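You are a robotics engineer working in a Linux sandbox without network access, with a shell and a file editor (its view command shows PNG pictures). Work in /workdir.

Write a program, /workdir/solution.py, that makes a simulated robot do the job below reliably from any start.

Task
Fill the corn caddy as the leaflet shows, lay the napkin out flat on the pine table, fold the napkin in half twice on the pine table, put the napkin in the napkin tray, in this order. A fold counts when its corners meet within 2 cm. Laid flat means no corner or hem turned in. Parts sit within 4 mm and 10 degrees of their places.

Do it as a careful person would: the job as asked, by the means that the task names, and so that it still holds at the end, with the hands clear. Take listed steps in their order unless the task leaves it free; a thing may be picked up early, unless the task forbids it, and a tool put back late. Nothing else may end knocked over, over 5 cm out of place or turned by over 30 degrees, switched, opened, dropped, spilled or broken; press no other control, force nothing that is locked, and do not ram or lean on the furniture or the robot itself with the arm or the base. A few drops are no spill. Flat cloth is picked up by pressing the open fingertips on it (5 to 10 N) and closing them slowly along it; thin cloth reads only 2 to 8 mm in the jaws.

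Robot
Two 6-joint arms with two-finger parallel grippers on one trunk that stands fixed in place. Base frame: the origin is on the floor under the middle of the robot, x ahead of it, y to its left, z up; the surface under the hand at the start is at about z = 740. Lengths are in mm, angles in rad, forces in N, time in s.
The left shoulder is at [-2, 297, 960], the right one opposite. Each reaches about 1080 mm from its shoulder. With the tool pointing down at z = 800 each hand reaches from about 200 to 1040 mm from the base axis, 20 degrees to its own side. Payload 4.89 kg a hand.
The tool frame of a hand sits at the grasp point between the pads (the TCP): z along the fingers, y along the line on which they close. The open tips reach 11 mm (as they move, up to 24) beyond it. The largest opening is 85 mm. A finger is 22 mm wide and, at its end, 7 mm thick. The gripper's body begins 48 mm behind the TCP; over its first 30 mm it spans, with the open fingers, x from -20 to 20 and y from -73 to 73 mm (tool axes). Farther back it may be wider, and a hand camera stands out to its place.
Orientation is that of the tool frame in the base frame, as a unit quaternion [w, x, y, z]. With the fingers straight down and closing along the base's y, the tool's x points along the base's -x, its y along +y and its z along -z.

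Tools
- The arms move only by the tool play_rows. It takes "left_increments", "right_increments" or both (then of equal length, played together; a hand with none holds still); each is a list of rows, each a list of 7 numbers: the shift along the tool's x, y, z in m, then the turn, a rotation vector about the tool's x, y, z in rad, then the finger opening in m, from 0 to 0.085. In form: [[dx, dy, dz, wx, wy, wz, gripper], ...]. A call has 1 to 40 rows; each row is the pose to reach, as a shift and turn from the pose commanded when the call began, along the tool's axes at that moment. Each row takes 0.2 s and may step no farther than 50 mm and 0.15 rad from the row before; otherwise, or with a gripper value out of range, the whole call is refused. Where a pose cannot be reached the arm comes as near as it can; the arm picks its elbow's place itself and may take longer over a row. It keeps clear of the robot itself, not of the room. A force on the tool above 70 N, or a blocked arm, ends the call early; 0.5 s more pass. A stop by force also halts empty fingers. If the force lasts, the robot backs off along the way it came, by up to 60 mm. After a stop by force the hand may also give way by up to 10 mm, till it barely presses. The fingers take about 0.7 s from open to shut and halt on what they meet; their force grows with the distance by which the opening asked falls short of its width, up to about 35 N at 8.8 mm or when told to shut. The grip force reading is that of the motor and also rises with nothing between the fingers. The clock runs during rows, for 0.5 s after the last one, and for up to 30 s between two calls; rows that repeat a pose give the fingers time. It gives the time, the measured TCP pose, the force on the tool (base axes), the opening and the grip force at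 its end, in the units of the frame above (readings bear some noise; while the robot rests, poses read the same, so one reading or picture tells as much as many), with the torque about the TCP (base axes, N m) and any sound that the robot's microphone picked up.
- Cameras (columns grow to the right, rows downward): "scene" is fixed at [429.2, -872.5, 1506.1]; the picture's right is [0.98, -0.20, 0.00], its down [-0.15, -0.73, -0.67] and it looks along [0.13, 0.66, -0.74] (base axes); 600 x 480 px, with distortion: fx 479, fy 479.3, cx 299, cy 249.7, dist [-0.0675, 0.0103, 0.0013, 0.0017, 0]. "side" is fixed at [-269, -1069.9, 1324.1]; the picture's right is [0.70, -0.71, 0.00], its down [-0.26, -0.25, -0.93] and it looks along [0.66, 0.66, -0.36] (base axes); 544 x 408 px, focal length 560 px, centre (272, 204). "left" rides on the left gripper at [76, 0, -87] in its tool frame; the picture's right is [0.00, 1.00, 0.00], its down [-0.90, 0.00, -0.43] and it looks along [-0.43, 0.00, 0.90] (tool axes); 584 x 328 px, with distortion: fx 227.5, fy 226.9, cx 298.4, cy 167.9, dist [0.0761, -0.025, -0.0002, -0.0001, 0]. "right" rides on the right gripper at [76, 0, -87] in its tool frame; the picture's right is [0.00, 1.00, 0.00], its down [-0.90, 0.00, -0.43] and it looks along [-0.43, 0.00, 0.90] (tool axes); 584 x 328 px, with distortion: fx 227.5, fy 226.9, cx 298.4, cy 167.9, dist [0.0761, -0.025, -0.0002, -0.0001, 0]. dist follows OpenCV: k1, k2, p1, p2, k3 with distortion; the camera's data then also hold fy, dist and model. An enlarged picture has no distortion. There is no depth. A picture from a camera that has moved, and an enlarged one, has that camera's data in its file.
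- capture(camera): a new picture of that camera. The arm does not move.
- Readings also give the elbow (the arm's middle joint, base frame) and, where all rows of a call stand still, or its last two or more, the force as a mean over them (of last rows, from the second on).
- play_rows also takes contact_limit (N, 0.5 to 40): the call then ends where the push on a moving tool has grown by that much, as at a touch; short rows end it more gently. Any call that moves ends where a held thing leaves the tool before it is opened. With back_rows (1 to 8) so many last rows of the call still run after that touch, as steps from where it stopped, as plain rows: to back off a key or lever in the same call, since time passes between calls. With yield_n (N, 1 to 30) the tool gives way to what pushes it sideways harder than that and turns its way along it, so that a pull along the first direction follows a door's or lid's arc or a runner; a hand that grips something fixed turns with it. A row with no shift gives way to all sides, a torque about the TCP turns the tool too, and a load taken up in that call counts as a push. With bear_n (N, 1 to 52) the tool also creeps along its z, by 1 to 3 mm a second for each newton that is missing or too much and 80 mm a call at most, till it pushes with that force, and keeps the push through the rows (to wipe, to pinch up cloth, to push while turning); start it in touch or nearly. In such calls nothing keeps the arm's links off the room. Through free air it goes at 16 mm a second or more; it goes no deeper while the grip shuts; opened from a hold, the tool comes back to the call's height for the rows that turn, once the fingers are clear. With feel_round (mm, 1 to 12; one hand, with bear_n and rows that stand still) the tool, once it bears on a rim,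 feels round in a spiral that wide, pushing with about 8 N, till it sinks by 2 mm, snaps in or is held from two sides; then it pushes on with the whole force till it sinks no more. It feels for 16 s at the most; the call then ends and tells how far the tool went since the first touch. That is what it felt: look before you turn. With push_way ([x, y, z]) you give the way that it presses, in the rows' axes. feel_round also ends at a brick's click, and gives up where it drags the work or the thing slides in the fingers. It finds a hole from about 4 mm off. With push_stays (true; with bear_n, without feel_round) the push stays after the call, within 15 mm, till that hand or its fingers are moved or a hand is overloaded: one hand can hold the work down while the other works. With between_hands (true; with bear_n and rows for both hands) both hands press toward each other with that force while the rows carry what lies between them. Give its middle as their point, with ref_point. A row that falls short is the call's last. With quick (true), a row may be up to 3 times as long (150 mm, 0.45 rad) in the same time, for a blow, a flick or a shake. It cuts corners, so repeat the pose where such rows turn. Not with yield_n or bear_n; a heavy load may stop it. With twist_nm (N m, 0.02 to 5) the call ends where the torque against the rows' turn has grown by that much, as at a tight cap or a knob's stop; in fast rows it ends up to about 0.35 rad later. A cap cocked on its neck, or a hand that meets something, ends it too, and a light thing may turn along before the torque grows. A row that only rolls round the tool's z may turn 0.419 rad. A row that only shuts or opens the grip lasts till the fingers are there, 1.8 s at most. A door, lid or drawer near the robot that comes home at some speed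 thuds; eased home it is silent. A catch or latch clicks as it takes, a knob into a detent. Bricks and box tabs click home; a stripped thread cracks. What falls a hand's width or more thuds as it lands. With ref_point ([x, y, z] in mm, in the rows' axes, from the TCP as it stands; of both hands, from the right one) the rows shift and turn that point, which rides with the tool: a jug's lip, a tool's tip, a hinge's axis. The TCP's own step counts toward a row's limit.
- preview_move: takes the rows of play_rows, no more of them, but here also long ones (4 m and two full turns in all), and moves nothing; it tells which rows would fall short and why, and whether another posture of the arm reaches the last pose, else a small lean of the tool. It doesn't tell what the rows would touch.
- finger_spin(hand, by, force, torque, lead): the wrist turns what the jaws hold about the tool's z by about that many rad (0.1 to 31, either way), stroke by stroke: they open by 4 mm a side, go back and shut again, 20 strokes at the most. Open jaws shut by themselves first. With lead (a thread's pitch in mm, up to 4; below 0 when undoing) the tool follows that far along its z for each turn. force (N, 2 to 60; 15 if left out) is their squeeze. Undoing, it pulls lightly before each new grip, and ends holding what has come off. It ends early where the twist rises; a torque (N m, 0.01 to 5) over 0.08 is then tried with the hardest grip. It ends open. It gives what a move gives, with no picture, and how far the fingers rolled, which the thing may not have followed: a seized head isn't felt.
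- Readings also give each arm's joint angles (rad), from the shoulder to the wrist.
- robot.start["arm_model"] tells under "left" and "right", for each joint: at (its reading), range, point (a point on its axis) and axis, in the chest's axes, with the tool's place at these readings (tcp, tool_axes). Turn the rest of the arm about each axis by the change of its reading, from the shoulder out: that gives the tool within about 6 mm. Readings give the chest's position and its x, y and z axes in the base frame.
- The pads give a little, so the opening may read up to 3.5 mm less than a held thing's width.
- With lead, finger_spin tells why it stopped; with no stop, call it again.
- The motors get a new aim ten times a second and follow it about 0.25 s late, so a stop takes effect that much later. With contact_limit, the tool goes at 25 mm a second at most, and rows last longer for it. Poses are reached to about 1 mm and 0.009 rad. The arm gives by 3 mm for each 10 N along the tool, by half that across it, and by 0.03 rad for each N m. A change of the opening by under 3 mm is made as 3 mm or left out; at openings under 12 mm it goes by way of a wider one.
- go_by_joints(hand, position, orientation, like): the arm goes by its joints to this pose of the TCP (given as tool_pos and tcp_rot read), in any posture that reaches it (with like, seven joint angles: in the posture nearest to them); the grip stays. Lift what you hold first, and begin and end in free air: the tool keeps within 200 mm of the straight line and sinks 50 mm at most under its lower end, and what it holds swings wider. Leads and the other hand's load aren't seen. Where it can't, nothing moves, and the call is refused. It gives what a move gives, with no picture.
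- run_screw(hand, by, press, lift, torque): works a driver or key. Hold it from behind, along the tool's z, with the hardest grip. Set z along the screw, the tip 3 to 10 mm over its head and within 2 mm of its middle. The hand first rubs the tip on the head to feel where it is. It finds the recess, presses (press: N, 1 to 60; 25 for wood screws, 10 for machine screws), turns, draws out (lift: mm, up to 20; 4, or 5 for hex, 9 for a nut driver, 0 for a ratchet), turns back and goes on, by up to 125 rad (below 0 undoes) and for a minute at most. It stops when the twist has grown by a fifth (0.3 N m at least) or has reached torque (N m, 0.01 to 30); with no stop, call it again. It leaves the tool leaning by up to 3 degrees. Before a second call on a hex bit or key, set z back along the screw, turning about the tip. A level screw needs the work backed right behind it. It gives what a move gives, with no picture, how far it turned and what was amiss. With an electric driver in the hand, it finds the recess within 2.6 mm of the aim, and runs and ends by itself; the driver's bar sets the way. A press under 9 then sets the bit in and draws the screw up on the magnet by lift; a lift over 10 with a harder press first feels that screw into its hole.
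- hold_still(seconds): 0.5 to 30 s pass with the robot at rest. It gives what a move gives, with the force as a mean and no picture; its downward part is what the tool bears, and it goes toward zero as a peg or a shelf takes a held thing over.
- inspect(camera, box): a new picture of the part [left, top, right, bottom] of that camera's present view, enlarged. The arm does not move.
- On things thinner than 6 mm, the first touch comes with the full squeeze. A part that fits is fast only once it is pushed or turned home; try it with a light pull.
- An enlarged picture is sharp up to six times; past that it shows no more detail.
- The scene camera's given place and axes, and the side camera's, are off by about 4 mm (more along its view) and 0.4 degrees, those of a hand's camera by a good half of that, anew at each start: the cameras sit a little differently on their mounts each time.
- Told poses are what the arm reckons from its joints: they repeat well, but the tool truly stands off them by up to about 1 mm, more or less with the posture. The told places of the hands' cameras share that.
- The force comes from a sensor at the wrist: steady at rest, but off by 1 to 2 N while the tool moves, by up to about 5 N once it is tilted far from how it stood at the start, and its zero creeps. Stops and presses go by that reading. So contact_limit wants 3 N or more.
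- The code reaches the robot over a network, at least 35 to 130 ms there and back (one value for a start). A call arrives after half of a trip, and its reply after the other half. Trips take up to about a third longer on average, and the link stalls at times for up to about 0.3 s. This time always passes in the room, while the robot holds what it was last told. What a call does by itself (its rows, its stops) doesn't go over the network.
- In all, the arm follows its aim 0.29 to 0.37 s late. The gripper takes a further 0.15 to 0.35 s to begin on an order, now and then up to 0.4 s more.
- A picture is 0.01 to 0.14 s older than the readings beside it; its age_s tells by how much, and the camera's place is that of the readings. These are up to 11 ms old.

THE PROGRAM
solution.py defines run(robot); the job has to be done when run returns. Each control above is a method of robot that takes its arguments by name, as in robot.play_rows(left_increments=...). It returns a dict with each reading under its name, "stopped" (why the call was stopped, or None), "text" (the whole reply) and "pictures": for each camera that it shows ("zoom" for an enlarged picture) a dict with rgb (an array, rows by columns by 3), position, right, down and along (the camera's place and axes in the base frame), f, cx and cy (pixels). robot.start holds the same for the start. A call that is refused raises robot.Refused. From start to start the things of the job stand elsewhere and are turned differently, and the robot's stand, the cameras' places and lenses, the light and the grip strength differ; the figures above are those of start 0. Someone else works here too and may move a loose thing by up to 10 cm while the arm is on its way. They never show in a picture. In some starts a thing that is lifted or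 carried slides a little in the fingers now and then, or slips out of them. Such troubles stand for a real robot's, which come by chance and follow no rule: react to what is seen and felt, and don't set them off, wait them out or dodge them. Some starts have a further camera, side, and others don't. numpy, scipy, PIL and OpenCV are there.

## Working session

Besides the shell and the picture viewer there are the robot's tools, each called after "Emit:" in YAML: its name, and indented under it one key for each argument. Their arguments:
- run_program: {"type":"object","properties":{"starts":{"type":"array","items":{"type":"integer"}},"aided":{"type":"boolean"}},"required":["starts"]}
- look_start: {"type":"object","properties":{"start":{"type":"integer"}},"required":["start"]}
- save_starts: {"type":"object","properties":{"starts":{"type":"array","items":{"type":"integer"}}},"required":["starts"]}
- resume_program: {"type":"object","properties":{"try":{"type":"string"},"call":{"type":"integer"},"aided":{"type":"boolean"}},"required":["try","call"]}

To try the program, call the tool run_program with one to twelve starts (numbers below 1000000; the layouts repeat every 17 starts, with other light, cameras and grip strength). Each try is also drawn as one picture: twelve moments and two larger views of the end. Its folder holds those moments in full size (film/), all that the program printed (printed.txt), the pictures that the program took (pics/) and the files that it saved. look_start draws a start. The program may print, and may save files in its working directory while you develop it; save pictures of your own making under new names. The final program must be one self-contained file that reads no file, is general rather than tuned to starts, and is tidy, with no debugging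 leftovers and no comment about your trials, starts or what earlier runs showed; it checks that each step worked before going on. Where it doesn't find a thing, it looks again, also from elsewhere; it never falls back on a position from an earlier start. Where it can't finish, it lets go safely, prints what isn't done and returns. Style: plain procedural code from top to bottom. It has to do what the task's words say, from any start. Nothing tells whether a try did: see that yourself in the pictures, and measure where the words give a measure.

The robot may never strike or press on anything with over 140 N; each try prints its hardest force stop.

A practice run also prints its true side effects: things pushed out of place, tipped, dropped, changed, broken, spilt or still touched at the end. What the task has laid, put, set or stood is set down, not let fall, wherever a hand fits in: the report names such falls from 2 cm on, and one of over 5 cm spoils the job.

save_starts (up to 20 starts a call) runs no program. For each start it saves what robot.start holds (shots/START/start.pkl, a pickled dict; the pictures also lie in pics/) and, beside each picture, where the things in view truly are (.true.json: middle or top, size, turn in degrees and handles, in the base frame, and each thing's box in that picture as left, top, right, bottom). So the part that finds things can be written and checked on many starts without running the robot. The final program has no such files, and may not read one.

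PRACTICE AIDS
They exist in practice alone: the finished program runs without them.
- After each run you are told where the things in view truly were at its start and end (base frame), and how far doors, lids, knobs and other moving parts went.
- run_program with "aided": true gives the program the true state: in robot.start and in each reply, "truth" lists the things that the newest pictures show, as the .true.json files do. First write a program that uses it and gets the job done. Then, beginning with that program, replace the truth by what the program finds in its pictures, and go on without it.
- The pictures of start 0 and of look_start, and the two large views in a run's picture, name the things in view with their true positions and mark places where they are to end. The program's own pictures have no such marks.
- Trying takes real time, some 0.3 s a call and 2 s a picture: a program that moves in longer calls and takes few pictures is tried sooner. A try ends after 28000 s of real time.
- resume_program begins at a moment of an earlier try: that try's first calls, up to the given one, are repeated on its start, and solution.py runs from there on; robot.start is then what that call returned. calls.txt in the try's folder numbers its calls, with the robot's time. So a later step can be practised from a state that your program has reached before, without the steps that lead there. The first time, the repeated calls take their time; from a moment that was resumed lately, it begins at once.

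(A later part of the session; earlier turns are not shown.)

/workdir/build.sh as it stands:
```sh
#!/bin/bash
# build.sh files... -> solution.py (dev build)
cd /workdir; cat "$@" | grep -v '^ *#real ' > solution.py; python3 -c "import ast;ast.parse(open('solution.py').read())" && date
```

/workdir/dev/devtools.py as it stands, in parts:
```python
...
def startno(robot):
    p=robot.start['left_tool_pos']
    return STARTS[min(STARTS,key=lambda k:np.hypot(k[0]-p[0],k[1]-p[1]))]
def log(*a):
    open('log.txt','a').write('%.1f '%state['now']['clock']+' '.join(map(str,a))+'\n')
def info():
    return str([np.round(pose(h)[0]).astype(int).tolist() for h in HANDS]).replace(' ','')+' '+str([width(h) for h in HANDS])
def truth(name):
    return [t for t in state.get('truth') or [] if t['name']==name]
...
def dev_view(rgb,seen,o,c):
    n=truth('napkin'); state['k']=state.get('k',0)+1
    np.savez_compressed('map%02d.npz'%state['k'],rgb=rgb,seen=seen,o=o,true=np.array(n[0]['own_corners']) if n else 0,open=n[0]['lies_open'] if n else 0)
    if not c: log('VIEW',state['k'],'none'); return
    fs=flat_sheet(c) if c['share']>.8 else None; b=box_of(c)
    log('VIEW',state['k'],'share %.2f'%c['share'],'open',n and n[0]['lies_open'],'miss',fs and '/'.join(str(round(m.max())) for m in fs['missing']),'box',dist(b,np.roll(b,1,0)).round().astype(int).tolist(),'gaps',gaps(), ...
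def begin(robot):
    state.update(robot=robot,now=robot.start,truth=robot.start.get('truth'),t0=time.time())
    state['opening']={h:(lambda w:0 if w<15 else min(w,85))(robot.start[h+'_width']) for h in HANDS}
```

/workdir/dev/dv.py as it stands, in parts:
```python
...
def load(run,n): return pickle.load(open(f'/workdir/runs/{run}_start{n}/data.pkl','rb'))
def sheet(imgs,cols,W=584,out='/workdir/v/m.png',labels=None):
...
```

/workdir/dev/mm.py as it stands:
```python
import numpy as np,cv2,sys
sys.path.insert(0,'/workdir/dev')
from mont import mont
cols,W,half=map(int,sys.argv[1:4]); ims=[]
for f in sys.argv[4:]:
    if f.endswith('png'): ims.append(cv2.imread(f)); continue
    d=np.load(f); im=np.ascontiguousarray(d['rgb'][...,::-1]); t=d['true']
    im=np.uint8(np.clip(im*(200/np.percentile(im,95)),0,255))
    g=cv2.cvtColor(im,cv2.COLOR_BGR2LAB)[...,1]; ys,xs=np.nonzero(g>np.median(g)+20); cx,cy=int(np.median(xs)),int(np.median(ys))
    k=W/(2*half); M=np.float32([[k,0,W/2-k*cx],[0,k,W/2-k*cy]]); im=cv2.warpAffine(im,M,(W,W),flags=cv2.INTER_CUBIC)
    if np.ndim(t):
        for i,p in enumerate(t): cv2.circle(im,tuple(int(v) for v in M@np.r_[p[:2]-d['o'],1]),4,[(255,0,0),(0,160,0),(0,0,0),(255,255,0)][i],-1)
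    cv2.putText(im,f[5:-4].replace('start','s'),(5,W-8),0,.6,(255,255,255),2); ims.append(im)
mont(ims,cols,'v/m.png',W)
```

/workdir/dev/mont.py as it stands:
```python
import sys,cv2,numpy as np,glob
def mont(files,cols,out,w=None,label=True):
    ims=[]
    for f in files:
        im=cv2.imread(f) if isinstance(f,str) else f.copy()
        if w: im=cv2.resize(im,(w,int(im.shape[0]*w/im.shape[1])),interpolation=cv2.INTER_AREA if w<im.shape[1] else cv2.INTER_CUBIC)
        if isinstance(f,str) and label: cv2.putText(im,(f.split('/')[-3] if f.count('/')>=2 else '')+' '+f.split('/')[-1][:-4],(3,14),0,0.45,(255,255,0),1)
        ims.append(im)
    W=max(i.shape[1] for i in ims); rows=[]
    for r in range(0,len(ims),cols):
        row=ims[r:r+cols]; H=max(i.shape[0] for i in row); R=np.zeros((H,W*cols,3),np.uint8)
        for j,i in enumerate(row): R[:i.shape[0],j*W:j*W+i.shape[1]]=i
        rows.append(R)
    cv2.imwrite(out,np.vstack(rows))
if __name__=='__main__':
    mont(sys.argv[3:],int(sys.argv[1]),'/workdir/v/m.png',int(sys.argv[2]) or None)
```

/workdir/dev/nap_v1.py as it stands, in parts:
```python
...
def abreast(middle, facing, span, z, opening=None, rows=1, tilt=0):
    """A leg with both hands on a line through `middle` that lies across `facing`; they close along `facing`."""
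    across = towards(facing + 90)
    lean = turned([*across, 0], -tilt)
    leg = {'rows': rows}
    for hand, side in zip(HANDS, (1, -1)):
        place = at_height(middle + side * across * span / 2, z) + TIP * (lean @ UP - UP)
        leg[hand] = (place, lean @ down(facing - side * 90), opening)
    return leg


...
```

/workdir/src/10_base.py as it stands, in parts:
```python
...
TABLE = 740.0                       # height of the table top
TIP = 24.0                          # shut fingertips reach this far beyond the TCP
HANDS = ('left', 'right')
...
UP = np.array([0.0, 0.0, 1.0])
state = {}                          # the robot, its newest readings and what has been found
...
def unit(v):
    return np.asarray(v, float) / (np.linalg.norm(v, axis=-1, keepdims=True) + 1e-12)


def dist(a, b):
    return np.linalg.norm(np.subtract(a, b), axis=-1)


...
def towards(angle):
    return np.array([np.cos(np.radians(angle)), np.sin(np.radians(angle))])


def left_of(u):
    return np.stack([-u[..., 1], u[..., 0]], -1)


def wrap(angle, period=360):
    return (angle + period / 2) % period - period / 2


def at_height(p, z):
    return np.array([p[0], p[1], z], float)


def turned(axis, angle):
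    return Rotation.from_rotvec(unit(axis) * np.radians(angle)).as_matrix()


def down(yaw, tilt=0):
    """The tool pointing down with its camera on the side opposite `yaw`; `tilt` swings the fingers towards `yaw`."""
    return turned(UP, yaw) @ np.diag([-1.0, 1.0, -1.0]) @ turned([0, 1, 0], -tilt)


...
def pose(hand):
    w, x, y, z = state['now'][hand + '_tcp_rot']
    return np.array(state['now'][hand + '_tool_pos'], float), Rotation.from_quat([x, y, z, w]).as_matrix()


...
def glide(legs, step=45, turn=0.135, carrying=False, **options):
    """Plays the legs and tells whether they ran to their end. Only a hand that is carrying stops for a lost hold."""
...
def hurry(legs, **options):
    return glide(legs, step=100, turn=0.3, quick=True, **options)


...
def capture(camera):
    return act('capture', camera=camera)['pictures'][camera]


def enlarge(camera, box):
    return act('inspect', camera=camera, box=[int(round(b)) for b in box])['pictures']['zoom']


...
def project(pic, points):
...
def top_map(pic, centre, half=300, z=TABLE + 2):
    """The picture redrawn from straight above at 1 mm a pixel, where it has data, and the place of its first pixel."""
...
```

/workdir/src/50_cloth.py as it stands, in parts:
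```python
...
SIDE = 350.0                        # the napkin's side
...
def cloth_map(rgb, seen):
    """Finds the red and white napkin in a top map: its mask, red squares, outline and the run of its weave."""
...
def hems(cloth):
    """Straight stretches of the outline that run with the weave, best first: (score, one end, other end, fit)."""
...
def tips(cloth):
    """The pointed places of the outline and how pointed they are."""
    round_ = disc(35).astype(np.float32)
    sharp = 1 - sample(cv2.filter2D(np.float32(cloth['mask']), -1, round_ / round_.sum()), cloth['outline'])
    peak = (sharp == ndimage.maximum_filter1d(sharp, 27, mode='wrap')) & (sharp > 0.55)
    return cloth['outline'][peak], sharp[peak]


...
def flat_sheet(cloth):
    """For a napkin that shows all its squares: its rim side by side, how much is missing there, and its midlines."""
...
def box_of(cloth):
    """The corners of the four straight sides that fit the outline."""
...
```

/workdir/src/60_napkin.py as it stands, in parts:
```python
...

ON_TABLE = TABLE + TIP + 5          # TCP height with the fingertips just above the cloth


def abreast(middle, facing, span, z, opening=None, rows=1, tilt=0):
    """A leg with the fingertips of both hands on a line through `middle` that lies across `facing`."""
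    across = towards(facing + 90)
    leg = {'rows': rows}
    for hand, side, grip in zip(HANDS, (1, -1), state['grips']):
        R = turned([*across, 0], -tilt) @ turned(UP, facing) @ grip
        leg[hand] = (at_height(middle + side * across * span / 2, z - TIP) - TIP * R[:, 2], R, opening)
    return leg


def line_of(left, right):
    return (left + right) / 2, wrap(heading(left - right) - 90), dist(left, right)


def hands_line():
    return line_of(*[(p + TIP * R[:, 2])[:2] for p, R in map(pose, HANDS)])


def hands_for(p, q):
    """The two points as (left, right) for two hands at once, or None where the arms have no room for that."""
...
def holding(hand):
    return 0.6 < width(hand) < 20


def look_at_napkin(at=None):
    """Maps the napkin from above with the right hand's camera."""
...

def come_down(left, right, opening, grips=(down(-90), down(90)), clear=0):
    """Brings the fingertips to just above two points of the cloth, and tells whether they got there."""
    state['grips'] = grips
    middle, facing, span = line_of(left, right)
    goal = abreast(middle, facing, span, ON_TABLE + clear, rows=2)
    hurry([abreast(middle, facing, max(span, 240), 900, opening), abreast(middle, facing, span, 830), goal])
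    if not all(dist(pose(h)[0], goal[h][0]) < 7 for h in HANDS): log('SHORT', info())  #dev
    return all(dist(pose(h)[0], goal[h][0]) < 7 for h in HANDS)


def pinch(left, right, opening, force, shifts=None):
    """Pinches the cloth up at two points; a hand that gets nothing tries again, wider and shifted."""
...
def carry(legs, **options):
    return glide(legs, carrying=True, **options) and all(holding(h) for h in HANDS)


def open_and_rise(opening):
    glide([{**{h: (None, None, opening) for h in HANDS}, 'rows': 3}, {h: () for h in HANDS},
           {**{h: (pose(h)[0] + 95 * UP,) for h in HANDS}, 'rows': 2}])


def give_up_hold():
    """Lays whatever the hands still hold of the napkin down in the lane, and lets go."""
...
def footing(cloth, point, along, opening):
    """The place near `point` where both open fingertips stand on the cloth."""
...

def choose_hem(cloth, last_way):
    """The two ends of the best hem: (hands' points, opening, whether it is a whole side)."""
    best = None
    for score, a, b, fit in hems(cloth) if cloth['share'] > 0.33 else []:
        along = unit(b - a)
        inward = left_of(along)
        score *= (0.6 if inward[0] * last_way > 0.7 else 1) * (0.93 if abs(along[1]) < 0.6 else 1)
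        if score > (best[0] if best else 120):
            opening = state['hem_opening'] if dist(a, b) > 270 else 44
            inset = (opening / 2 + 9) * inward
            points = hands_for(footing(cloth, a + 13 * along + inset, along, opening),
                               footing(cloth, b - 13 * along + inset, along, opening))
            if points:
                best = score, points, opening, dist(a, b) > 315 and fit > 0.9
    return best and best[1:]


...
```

View /workdir/v/m.png

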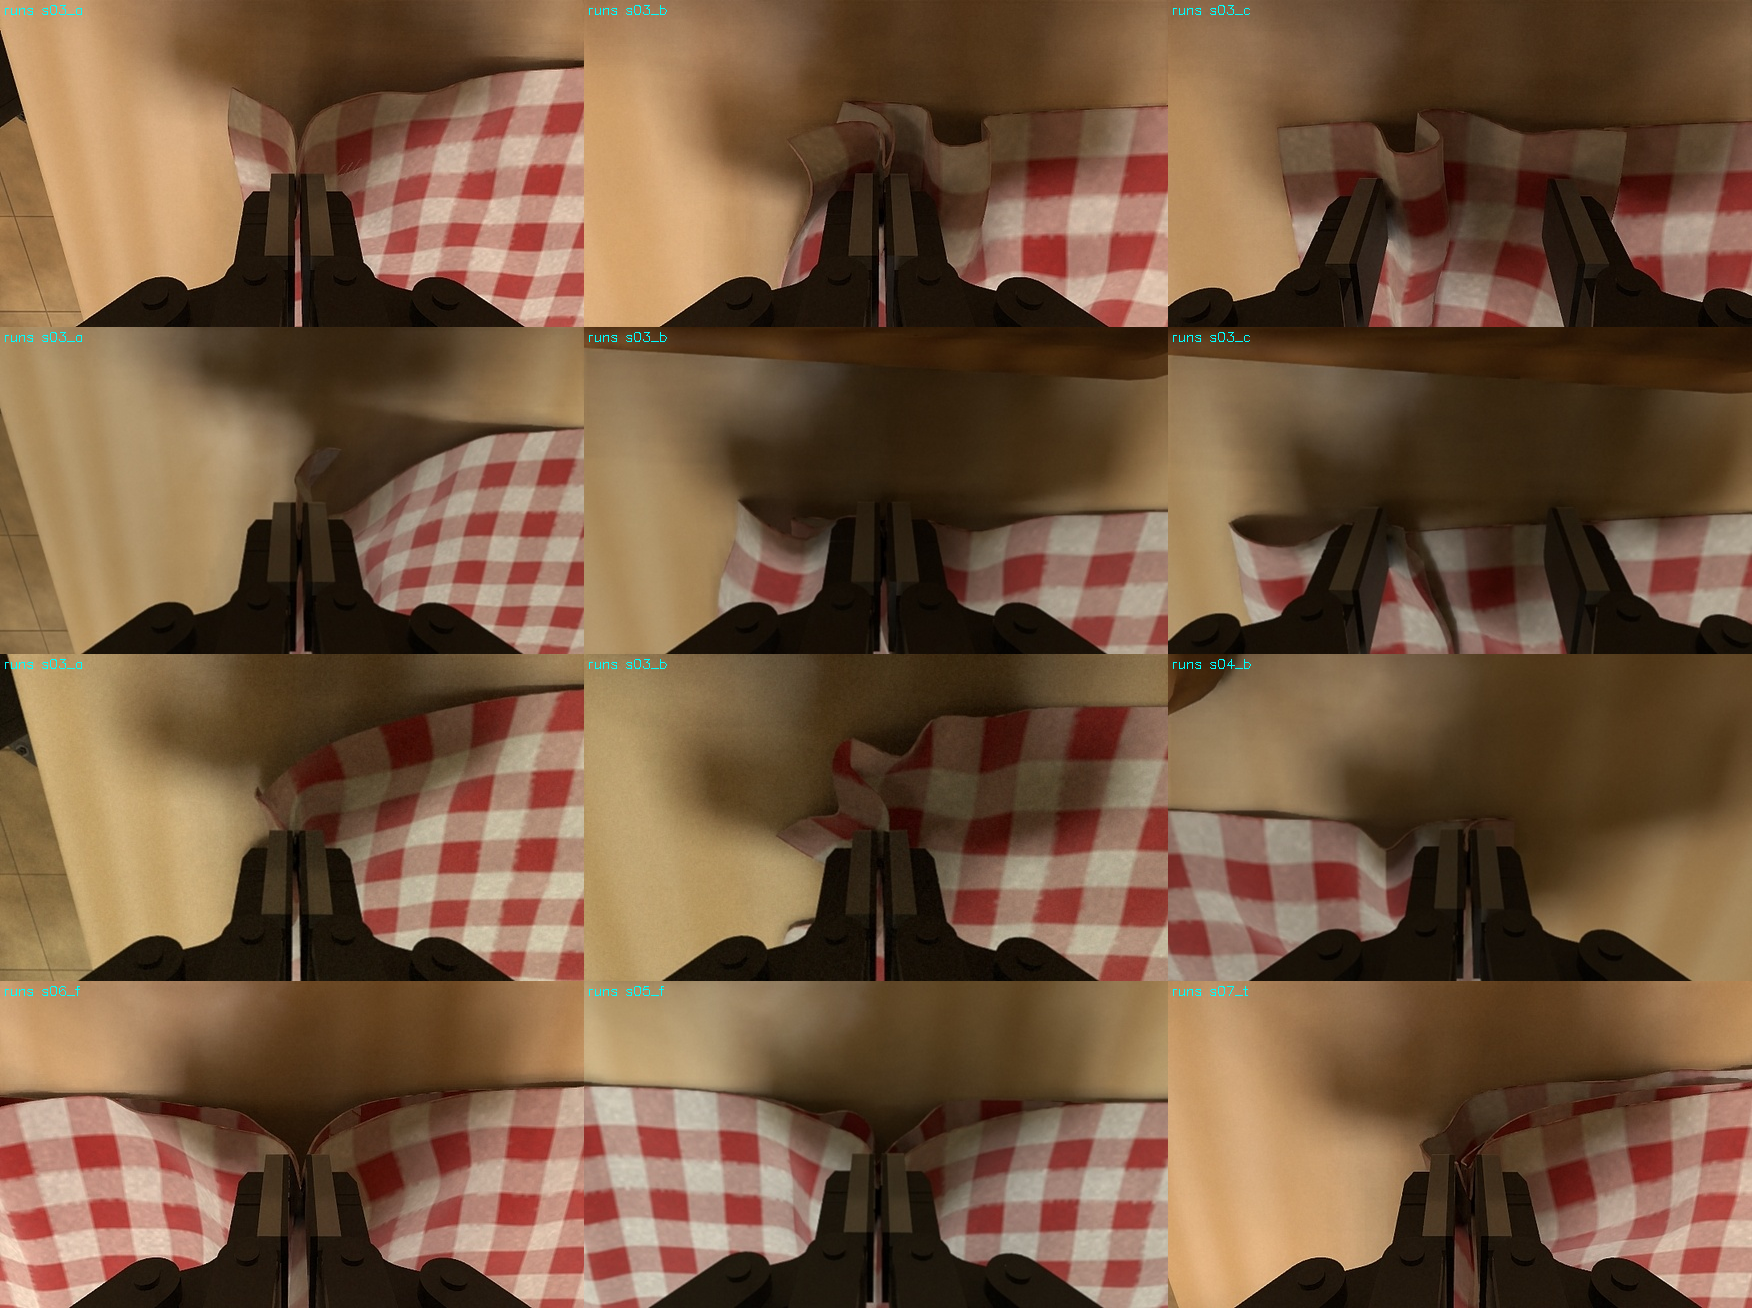

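```bash
cd /workdir && cp v/m.png v/m0.png && python3 dev/mm.py 4 450 140 runs/025_start0/map06.npz runs/025_start0/map07.npz runs/025_start0/map08.npz runs/025_start14/map06.npz && cp v/m.png v/m1.png && cp v/m0.png v/m.png
```

```text
(no output)
```

View /workdir/v/m1.png

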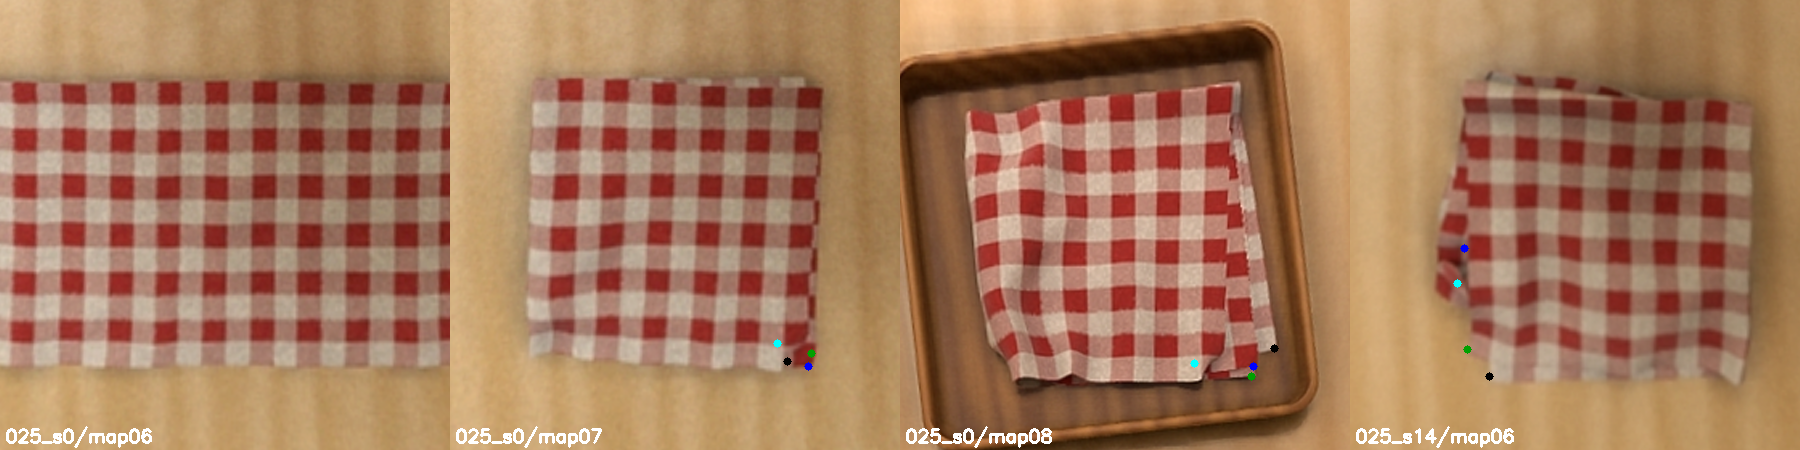

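```bash
cd /workdir
python3 - <<'EOF'
import numpy as np,glob
for f in sorted(glob.glob('runs/0[12][075]_start*/map*.npz')):
    d=np.load(f)
    if float(d['open'])>=.94:
        t=d['true']; s=[round(float(np.linalg.norm(t[i,:2]-t[(i+1)%4,:2]))) for i in range(4)]; g=[round(float(np.linalg.norm(t[i,:2]-t[i+2,:2]))) for i in range(2)]
        print(f[5:-4],float(d['open']),s,g,(t[:,2]-740).astype(int).tolist())
EOF
grep -n "" runs/025_start0/calls.txt | sed -n 28,50p | cut -c1-100
```

```text
010_start0/map04 0.95 [314, 343, 338, 298] [455, 458] [4, 3, 1, 1]
010_start0/map06 0.95 [335, 317, 340, 320] [482, 446] [1, 13, 1, 1]
010_start0/map07 0.96 [325, 349, 327, 330] [482, 460] [1, 13, 1, 1]
010_start0/map08 0.99 [345, 355, 340, 330] [494, 475] [1, 9, 1, 1]
010_start11/map04 0.96 [346, 347, 336, 350] [482, 493] [1, 5, 1, 1]
010_start12/map06 0.97 [357, 348, 345, 352] [498, 493] [1, 3, 1, 1]
010_start12/map07 0.94 [352, 328, 353, 326] [484, 478] [1, 3, 3, 1]
010_start13/map05 0.95 [350, 343, 330, 329] [491, 465] [9, 2, 1, 1]
010_start13/map06 0.98 [356, 349, 336, 338] [500, 475] [4, 2, 1, 1]
010_start2/map06 0.97 [345, 345, 353, 357] [501, 489] [1, 11, 1, 1]
010_start6/map04 0.96 [350, 315, 340, 351] [472, 486] [1, 1, 1, 1]
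010_start6/map05 0.95 [342, 307, 345, 341] [470, 474] [1, 1, 5, 1]
010_start6/map06 0.98 [355, 325, 345, 346] [478, 491] [1, 1, 1, 1]
010_start6/map07 0.94 [353, 314, 338, 349] [472, 485] [1, 1, 1, 1]
010_start6/map08 0.97 [353, 322, 349, 355] [483, 491] [1, 1, 1, 1]
010_start6/map09 0.94 [324, 333, 342, 334] [462, 480] [1, 1, 1, 1]
010_start6/map10 1.0 [353, 354, 353, 341] [499, 492] [3, 1, 1, 3]
010_start7/map04 0.97 [339, 345, 354, 333] [485, 485] [15, 9, 1, 1]
010_start7/map05 0.94 [305, 340, 342, 337] [481, 455] [15, 1, 1, 1]
010_start7/map06 0.98 [342, 342, 347, 345] [490, 483] [17, 11, 1, 1]
010_start8/map05 0.98 [345, 355, 351, 347] [500, 488] [1, 5, 5, 1]
017_start0/map05 0.97 [348, 330, 348, 352] [491, 483] [1, 7, 1, 1]
017_start12/map06 0.94 [322, 343, 355, 342] [491, 470] [1, 1, 1, 1]
017_start13/map04 0.96 [343, 349, 337, 338] [481, 486] [3, 5, 13, 1]
017_start14/map03 0.95 [341, 333, 296, 348] [450, 481] [4, 2, 1, 1]
017_start14/map04 1.0 [351, 348, 351, 353] [498, 494] [1, 3, 1, 1]
017_start16/map04 0.94 [350, 332, 330, 348] [489, 472] [1, 12, 1, 1]
017_start16/map05 0.97 [348, 352, 345, 351] [502, 485] [1, 11, 2, 1]
017_start2/map05 0.98 [346, 340, 351, 351] [496, 485] [1, 12, 1, 1]
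017_start6/map07 0.97 [319, 354, 350, 349] [477, 493] [3, 1, 1, 1]
017_start7/map05 0.95 [347, 345, 273, 316] [496, 401] [1, 10, 5, 1]
017_start8/map04 0.96 [334, 337, 349, 349] [499, 469] [1, 7, 1, 1]
025_start0/map05 0.98 [349, 350, 333, 342] [495, 477] [1, 4, 1, 1]
025_start14/map04 0.97 [336, 355, 353, 344] [489, 492] [1, 3, 1, 1]
28:28 81.3 s inspect
29:29 85.7 s play_rows
30:30 85.8 s inspect
31:31 87.8 s play_rows
32:32 88.8 s play_rows
33:33 90.6 s play_rows
34:34 90.7 s inspect
35:35 92.8 s play_rows
36:36 95.0 s play_rows
37:37 96.0 s play_rows
38:38 98.7 s play_rows
39:39 98.8 s inspect
40:40 102.6 s play_rows
41:41 111.5 s play_rows
42:42 115.0 s play_rows
43:43 117.5 s play_rows
44:44 120.7 s play_rows
45:45 122.9 s play_rows
46:46 123.0 s inspect
47:47 125.2 s play_rows
48:48 134.2 s play_rows
49:49 138.0 s play_rows
50:50 139.2 s play_rows
```

```bash
cd /workdir && python3 - <<'EOF'
s=open('src/60_napkin.py').read()
s=s.replace('''def come_down(left, right, opening, grips=(down(-90), down(90)), clear=0):
    """Brings the fingertips to just above two points of the cloth, and tells whether they got there."""
    state['grips'] = grips
    middle, facing, span = line_of(left, right)
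    goal = abreast(middle, facing, span, ON_TABLE + clear, rows=2)
    hurry([abreast(middle, facing, max(span, 240), 900, opening), abreast(middle, facing, span, 830), goal])
''','''def come_down(left, right, opening, clear=0, tilt=0):
    """Brings the fingertips to just above two points of the cloth, and tells whether they got there."""
    middle, facing, span = line_of(left, right)
    goal = abreast(middle, facing, span, ON_TABLE + clear, rows=2, tilt=tilt)
    hurry([abreast(middle, facing, max(span, 240), 900, opening), abreast(middle, facing, span, 830, tilt=tilt), goal])
''')
s=s.replace('''    for hand, side, grip in zip(HANDS, (1, -1), state['grips']):
        R = turned([*across, 0], -tilt) @ turned(UP, facing) @ grip
''','''    for hand, side in zip(HANDS, (1, -1)):
        R = turned([*across, 0], -tilt) @ down(facing - side * 90)
''')
a=s.index('def choose_hem')
s=s[:a]+'''def drawn_way(points, inward):
    """The way along x in which the hands will draw a napkin that they take at these points."""
    return -1 if inward @ towards(line_of(*points)[1]) > 0 else 1


def choose_hem(cloth, flaw=None):
    """The hands' points at the best hem, its inward direction and whether it is a whole side.

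    A `flaw` at the rim is best brought to the table's front edge, which can turn it out.
    """
    best = None
    for score, a, b, fit in hems(cloth) if cloth['share'] > 0.33 else []:
        along = unit(b - a)
        inward = left_of(along)
        if score * 1.3 < (best[0] if best else 120):
            break
        points = hands_for(footing(cloth, a + 14 * along + FLAP * inward, along, 40),
                           footing(cloth, b - 14 * along + FLAP * inward, along, 40))
        if points:
            if flaw is not None and ((flaw - a) @ inward < SIDE / 2) == (drawn_way(points, inward) < 0):
                score *= 1.3
            if score > (best[0] if best else 120):
                best = score, points, inward, dist(a, b) > 305 and fit > 0.9
    return best and best[1:]


def choose_tips(cloth):
    """The hands' points near two tips of a heap that have all the rest on one side, and the way to that rest."""
    points, sharp = tips(cloth)
    best = None
    for i in range(len(points)):
        for j in range(i):
            along = unit(points[i] - points[j])
            inward = left_of(along) * np.sign((cloth['middle'] - points[i]) @ left_of(along))
            score = sharp[i] + sharp[j] + ((cloth['outline'] - points[i]) @ inward).min() / 200 + 0.05 * np.random.rand()
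            if dist(points[i], points[j]) > 140 and (best is None or score > best[0]):
                pair = hands_for(*[footing(cloth, p + 36 * unit(cloth['middle'] - p), along, 44) for p in points[[i, j]]])
                if pair:
                    best = score, pair, inward, False
    return best and best[1:]


def spread(points, inward, whole_side, heap):
    """Lifts the napkin by two points and drapes it along the lane. Gives the way it was drawn along x, or 0."""
    along = unit(points[0] - points[1])
    way = drawn_way(points, inward)
    if not pinch(*points, 44 if heap else 40, 9, (3 * inward - 4 * along, 3 * inward + 4 * along)):
        give_up_hold()
        return 0
    middle, facing, span = hands_line()
    lane, ahead = state['lane'], np.array([way, 0.0])
    top, start = (1095, lane - 190 * ahead) if whole_side else (1185, lane - (45, 0) - 155 * ahead)
    rise = middle + 90 * inward
    rise[0] = np.clip(rise[0], lane[0] - 200, lane[0] + 140)
    held = carry([abreast(middle + 20 * inward, facing, span - 5, 830, rows=2), abreast(rise, 0.7 * facing, span - 6, 1060),
                  abreast(start, 0, max(span - 7, 150), top)], step=70, turn=0.22, quick=True)
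    if held and not whole_side:
        glide([abreast(start, 0, SIDE - 5, top)], contact_limit=3)
        span = hands_line()[2] - 6
    legs = [abreast(start, 0, span - 4, min(top, 1150) - 25, rows=2)]
    if whole_side and way < 0:
        end = np.array([state['edge'] - 8, lane[1]])
        legs += [abreast(end + (50, 0), 0, span - 3, 810, tilt=-15), abreast(end, 0, span - 2, ON_TABLE + 9, rows=2, tilt=-20)]
    else:
        end = lane + (140 if heap else 165) * ahead
        legs += [abreast(end - 40 * ahead, 0, span - 3, 818), abreast(end, 0, span - 2, 806, rows=2),
                 abreast(end - state['sweep'] * ahead, 0, span - 2, ON_TABLE + 2, rows=3)]
    if not (held and carry(legs)):
        give_up_hold()
        return 0
    open_and_rise(44)
    return way


def drag(cloth, way, length, inset=36):
    """Presses on the napkin near its two corners that lie foremost along `way`, and drags it that way along x."""
    box = box_of(cloth) + cloth['origin']
    a, b = box[np.argsort(-way * box[:, 0])[:2]]
    along = unit(b - a)
    inward = left_of(along) * np.sign(-way * left_of(along)[0])
    points = hands_for(a + 36 * along + inset * inward, b - 36 * along + inset * inward)
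    tilt = -20 if way < 0 else 0
    if points and come_down(*points, 0, 3, tilt):
        middle, facing, span = line_of(*points)
        end = np.array([np.clip(middle[0] + way * length, state['edge'] + 16, state['edge'] + 425),
                        middle[1] + np.clip(state['lane'][1] - middle[1], -15, 15)])
        glide([{**{h: () for h in HANDS}, 'rows': 3}, abreast(end, facing / 2, span + 10, ON_TABLE + 3, rows=6, tilt=tilt)], bear_n=5)
    hurry([{h: (pose(h)[0] + 90 * UP,) for h in HANDS}])


def fold_over(facing, ahead, end, run):
    """With the fold line in the fingers: lifts the napkin clear and draws it down along `ahead`, the hands to `end`."""
    middle, was, span = hands_line()
    hang = ON_TABLE + SIDE / 2 - 24
    start = end - run * ahead
    if not carry([abreast(middle, was, span - 5, 800, rows=2), abreast(middle, was, span - 5, 860, rows=2),
                  abreast(middle, was, span - 5, hang + 25, rows=2),
                  abreast(start, facing, span - 5, hang + 25, rows=4), abreast(start, facing, span - 5, hang + 18, rows=2)]):
        give_up_hold()
        return
    log('hang', info()); scene_shot('h')  #dev
    if not carry([abreast(start + 0.3 * run * ahead, facing, span - 4, hang - 24, rows=3),
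                  abreast(end - 0.25 * run * ahead, facing, span - 4, 795), abreast(end - 12 * ahead, facing, span - 3, 778, rows=2),
                  abreast(end, facing, span - 2, ON_TABLE + 1)]):
        give_up_hold()
        return
    log('laid', info())  #dev
    open_and_rise(28)


def first_fold(cloth, sheet):
    """Folds the flat napkin over the midline that runs away from the robot."""
    points = hands_for(*max(sheet['midlines'], key=lambda line: abs(line[0, 0] - line[1, 0])) + cloth['origin'])
    if not points:
        return False
    along = unit(points[0] - points[1])
    if pinch(*points, 42, 12, (-4 * along, 4 * along)):
        fold_over(90 * np.sign(hands_line()[1]), towards(-90), state['lane'] + (-15, -50), 245)
    else:
        give_up_hold()
    return True


def pinch_layers(left, right, opening, bias=np.zeros(2)):
    """Pinches all layers at the folded edge (right hand) and at the open one (left hand).

    The left hand shuts while the right one drags the napkin along, so that the table doesn't hold the lower layers back.
    The hands move towards `bias` as they shut: a whole unit of it keeps the finger on that side where it is.
    """
    if not come_down(left, right, opening, 3):
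        return False
    gaps = [opening, *np.linspace(opening, 13, int((opening - 13) / 3.3) + 1)[1:], 0, 0, 0]
    shifts = [np.r_[bias * (opening - max(gap, 4)) / 2, 0] for gap in gaps]
    p = pose('right')[0]
    glide([{'right': (), 'rows': 2}] + [{'right': (p + shift + 0.4 * (-1) ** k * np.r_[unit(right - left), 0], None, gap)}
                                        for k, (gap, shift) in enumerate(zip(gaps, shifts))], bear_n=9)
    log('F', info())  #dev
    if not holding('right'):
        return False
    p, q, along = pose('left')[0], pose('right')[0], np.r_[unit(right - left), 0]
    legs = [{'left': (p + slide * along + shift, None, gap), 'right': (q + (slide + 1.5) * along,)}
            for gap, shift, slide in zip(gaps, shifts, np.linspace(5, 75, len(gaps)))]
    glide([{h: () for h in HANDS}] + legs + [{h: () for h in HANDS}] * 2, bear_n=7)
    log('H', info())  #dev
    return all(holding(h) for h in HANDS)


def second_fold(cloth, way):
    """Folds the halved napkin over its short midline, and draws it down along `way`."""
    box = box_of(cloth) + cloth['origin']
    k = int(dist(box[0], box[1]) < dist(box[1], box[2]))
    right, left = sorted([(box[k] + box[k + 1]) / 2, (box[k + 2] + box[(k + 3) % 4]) / 2], key=lambda p: p[1])
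    along = unit(left - right)
    if pinch_layers(left - 14 * along, right + 11 * along, 42):
        fold_over(0, np.array([way, 0.0]), state['lane'] + (-20 + 150 * way, 20), 320)
    else:
        give_up_hold()


def into_tray(cloth, way):
    """Takes the folded napkin by its last fold and draws it over the tray's rim, which keeps its free edges straight."""
    box = box_of(cloth) + cloth['origin']
    right, left = sorted(box[np.argsort(-way * box[:, 0])[:2]], key=lambda p: p[1])
    along = unit(left - right)
    inward = left_of(along) * np.sign(-way * left_of(along)[0])
    opening = state['tray_opening']
    inset = (opening / 2 + 5) * inward
    if not pinch_layers(left - 15 * along + inset, right + 12 * along + inset, opening, inward):
        give_up_hold()
        return False
    middle, was, span = hands_line()
    centre, facing = state['tray']
    ahead, lean, end = way * towards(facing), -way * 35, 86 - opening

    def over_tray(forward, z, tilt=0, rows=1, slack=5):
        return abreast(centre + forward * ahead, facing, span - slack, z, None, rows, tilt)
    carry([abreast(middle + 5 * inward, was, span - 4, 800, rows=2)]); shot('t')  #dev
    held = carry([abreast(middle + 15 * inward, was, span - 5, 825), abreast(middle + 70 * inward, was, span - 5, 955),
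                  over_tray(-135, 955, lean), over_tray(-135, 902, lean, 3)])
    log('hang', info()); scene_shot('t')  #dev
    held = held and carry([over_tray(-90, 892, lean * 0.9, 2), over_tray(-45, 862, lean * 0.6, 2), over_tray(-10, 820, lean * 0.2, 2),
                           over_tray(end - 15, 792, 0, 2, 4), over_tray(end + 8, ON_TABLE + 8, 0, 2, 2)])
    log('in', held, info())  #dev
    open_and_rise(36)
    return True
'''
s=s.replace("ON_TABLE = TABLE + TIP + 5          # TCP height with the fingertips just above the cloth","ON_TABLE = TABLE + TIP + 5          # TCP height with the fingertips just above the cloth\nFLAP = 46                           # pinches stay this far from a hem, so that they crease no corner")
open('src/60_napkin.py','w').write(s)
EOF
cat >> dev/devtools.py <<'EOF'
def shot(tag):
    p=enlarge('left',[150,100,446,270]); cv2.imwrite('s%02d_%s.jpg'%(state['k'],tag),p['rgb'][...,::-1])
def scene_shot(tag):
    m=hands_line()[0]; u=project(state['robot'].start['pictures']['scene'],at_height(m,830))
    p=enlarge('scene',[u[0]-80,u[1]-64,u[0]+80,u[1]+64]); cv2.imwrite('c%02d_%s.jpg'%(state['k'],tag),p['rgb'][...,::-1])
def corner_shots(c,fs):
    import pickle; pic=capture('right'); out=[]
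    for q in fs['rim'][:,0]+c['origin']:
        u=project(pic,at_height(q,741)); u=np.clip(u,(56,32),(527,295)); out.append(enlarge('right',[u[0]-55,u[1]-31,u[0]+55,u[1]+31]))
    pickle.dump((out,fs['rim']+c['origin'],state['true_corners']),open('corners%02d.pkl'%state['k'],'wb'))
EOF
sed -i "s/^    n=truth('napkin'); state\['k'\]=state.get('k',0)+1/&; state['true_corners']=np.array(n[0]['own_corners']) if n else None/" dev/devtools.py
cat > dev/e13.py <<'EOF'
def run(robot):
    begin(robot); no=startno(robot)
    i=[0,2,3,6,7,8,10,11,12,13,14,16].index(no)
    T=truth('pine table')[0]['top']; E=T[0]-395; b=truth('seasoning board')[0]; state['edge']=E-4
    hurry([{'left':([E+230,T[1]+480,1100],down(-90),85),'right':([E+230,T[1]-180,1100],down(90),85)},{'right':()}])
    capture('right'); capture('left')
    tr=[t for t in truth('napkin tray') if 'top' in t][0]; state['tray']=np.array(tr['top'][:2]),wrap(tr['yaw'],90)
    y1=(tr['top'][1]-110*(abs(np.cos(np.radians(tr['yaw'])))+abs(np.sin(np.radians(tr['yaw']))))-8)
    state['lane']=np.array([E+230,(b['centre'][1]+120+y1)/2])
    lay=1 if tr['top'][0]<415 else -1
    state['sweep']=[28,14][i%2]; state['tray_opening']=[34,42][(i//2)%2]
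    way=0; hooked=False
    while True:
        c=look_at_napkin(); fs=c['share']>.8 and flat_sheet(c); T=time.time()-state['t0']; flaw=None
        box=box_of(c); size=np.ptp(box,axis=0)
        if fs:
            off=np.array([dist(state['true_corners'][:,:2],q).min() for q in fs['rim'][:,0]+c['origin']]); log('off',off.round())
            if fs['missing'].max()<16: corner_shots(c,fs)
            if off.max()<=12 and fs['missing'].max()<=11: break
            flaw=fs['rim'][off.argmax(),0] if fs['missing'].max()<=11 else fs['rim'].reshape(-1,2)[fs['missing'].argmax()]
        if T>1500: break
        square=c['share']*SIDE**2>.86*cv2.contourArea(np.float32(box)) and size[1]>315 and c['share']>.66
        if way and square:
            near=box[:,0].min()+c['origin'][0]-E
            log('pull',way); drag(c,-way,115 if near<10 else np.clip(385-size[0],50,120)); way=0; hooked=near<10; continue
        if flaw is not None and flaw[0]<c['middle'][0] and not hooked and c['share']>.93:
            log('hook'); drag(c,-1,200,55); way=-1; continue
        ch=choose_hem(c,flaw); heap=not ch; ch=ch or choose_tips(c); log('PASS',ch[1].round(1),bool(ch[2]))
        way=spread(*ch,heap); hooked=False
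    if not (fs and fs['missing'].max()<=22): return
    log('FOLD1'); first_fold(c,fs); c=look_at_napkin()
    if not 0.43<c['share']<0.56: return
    log('FOLD2'); second_fold(c,lay); c=look_at_napkin()
    if not 0.2<c['share']<0.3 or max(gaps())>50: return
    log('TRAY'); into_tray(c,lay); t=state['tray'][0]
    hurry([{'right':(at_height(state['lane']+(0,-200),1000),down(90),85),'left':([t[0],t[1]+52,1050],down(-90),85)},{'left':()}])
    rgb,seen,o=top_map(enlarge('left',[105,0,490,216]),t,z=748.); dev_view(rgb,seen,o,cloth_map(rgb,seen))
EOF
./build.sh src/10_base.py src/50_cloth.py src/60_napkin.py dev/devtools.py dev/e13.py && python3 dev/names.py | head
cat > /tmp/t.py <<'EOF'
import sys,glob; sys.path.insert(0,'/workdir')
import solution as S, numpy as np, time
for f in sorted(glob.glob('/workdir/runs/025_start*/map0[1-4].npz')):
    d=np.load(f); c=S.cloth_map(d['rgb'],d['seen']); c['origin']=d['o']; t=time.time()
    ch=S.choose_hem(c); h=not ch; ch=ch or S.choose_tips(c)
    if ch is None or f.endswith('01.npz'): print(f[18:],h,ch and (round(S.dist(*ch[0])),S.drawn_way(ch[0],ch[1])),round(time.time()-t,2))
EOF
python3 /tmp/t.py
```

```text
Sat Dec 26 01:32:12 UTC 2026
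undefined pickle 712
unused ['optimize', 'playable', 'on_plane', 'json', 'os']
start0/map01.npz True (130, -1) 0.03
start10/map01.npz True (139, 1) 0.03
start11/map01.npz True (152, 1) 0.03
start12/map01.npz True (134, 1) 0.04
start13/map01.npz True (148, 1) 0.02
start14/map01.npz True (135, 1) 0.04
start16/map01.npz True (142, 1) 0.04
start2/map01.npz True (148, 1) 0.05
start3/map01.npz True (143, 1) 0.04
start6/map01.npz True (143, 1) 0.03
start7/map01.npz True (137, -1) 0.03
start8/map01.npz True (132, 1) 0.04
```

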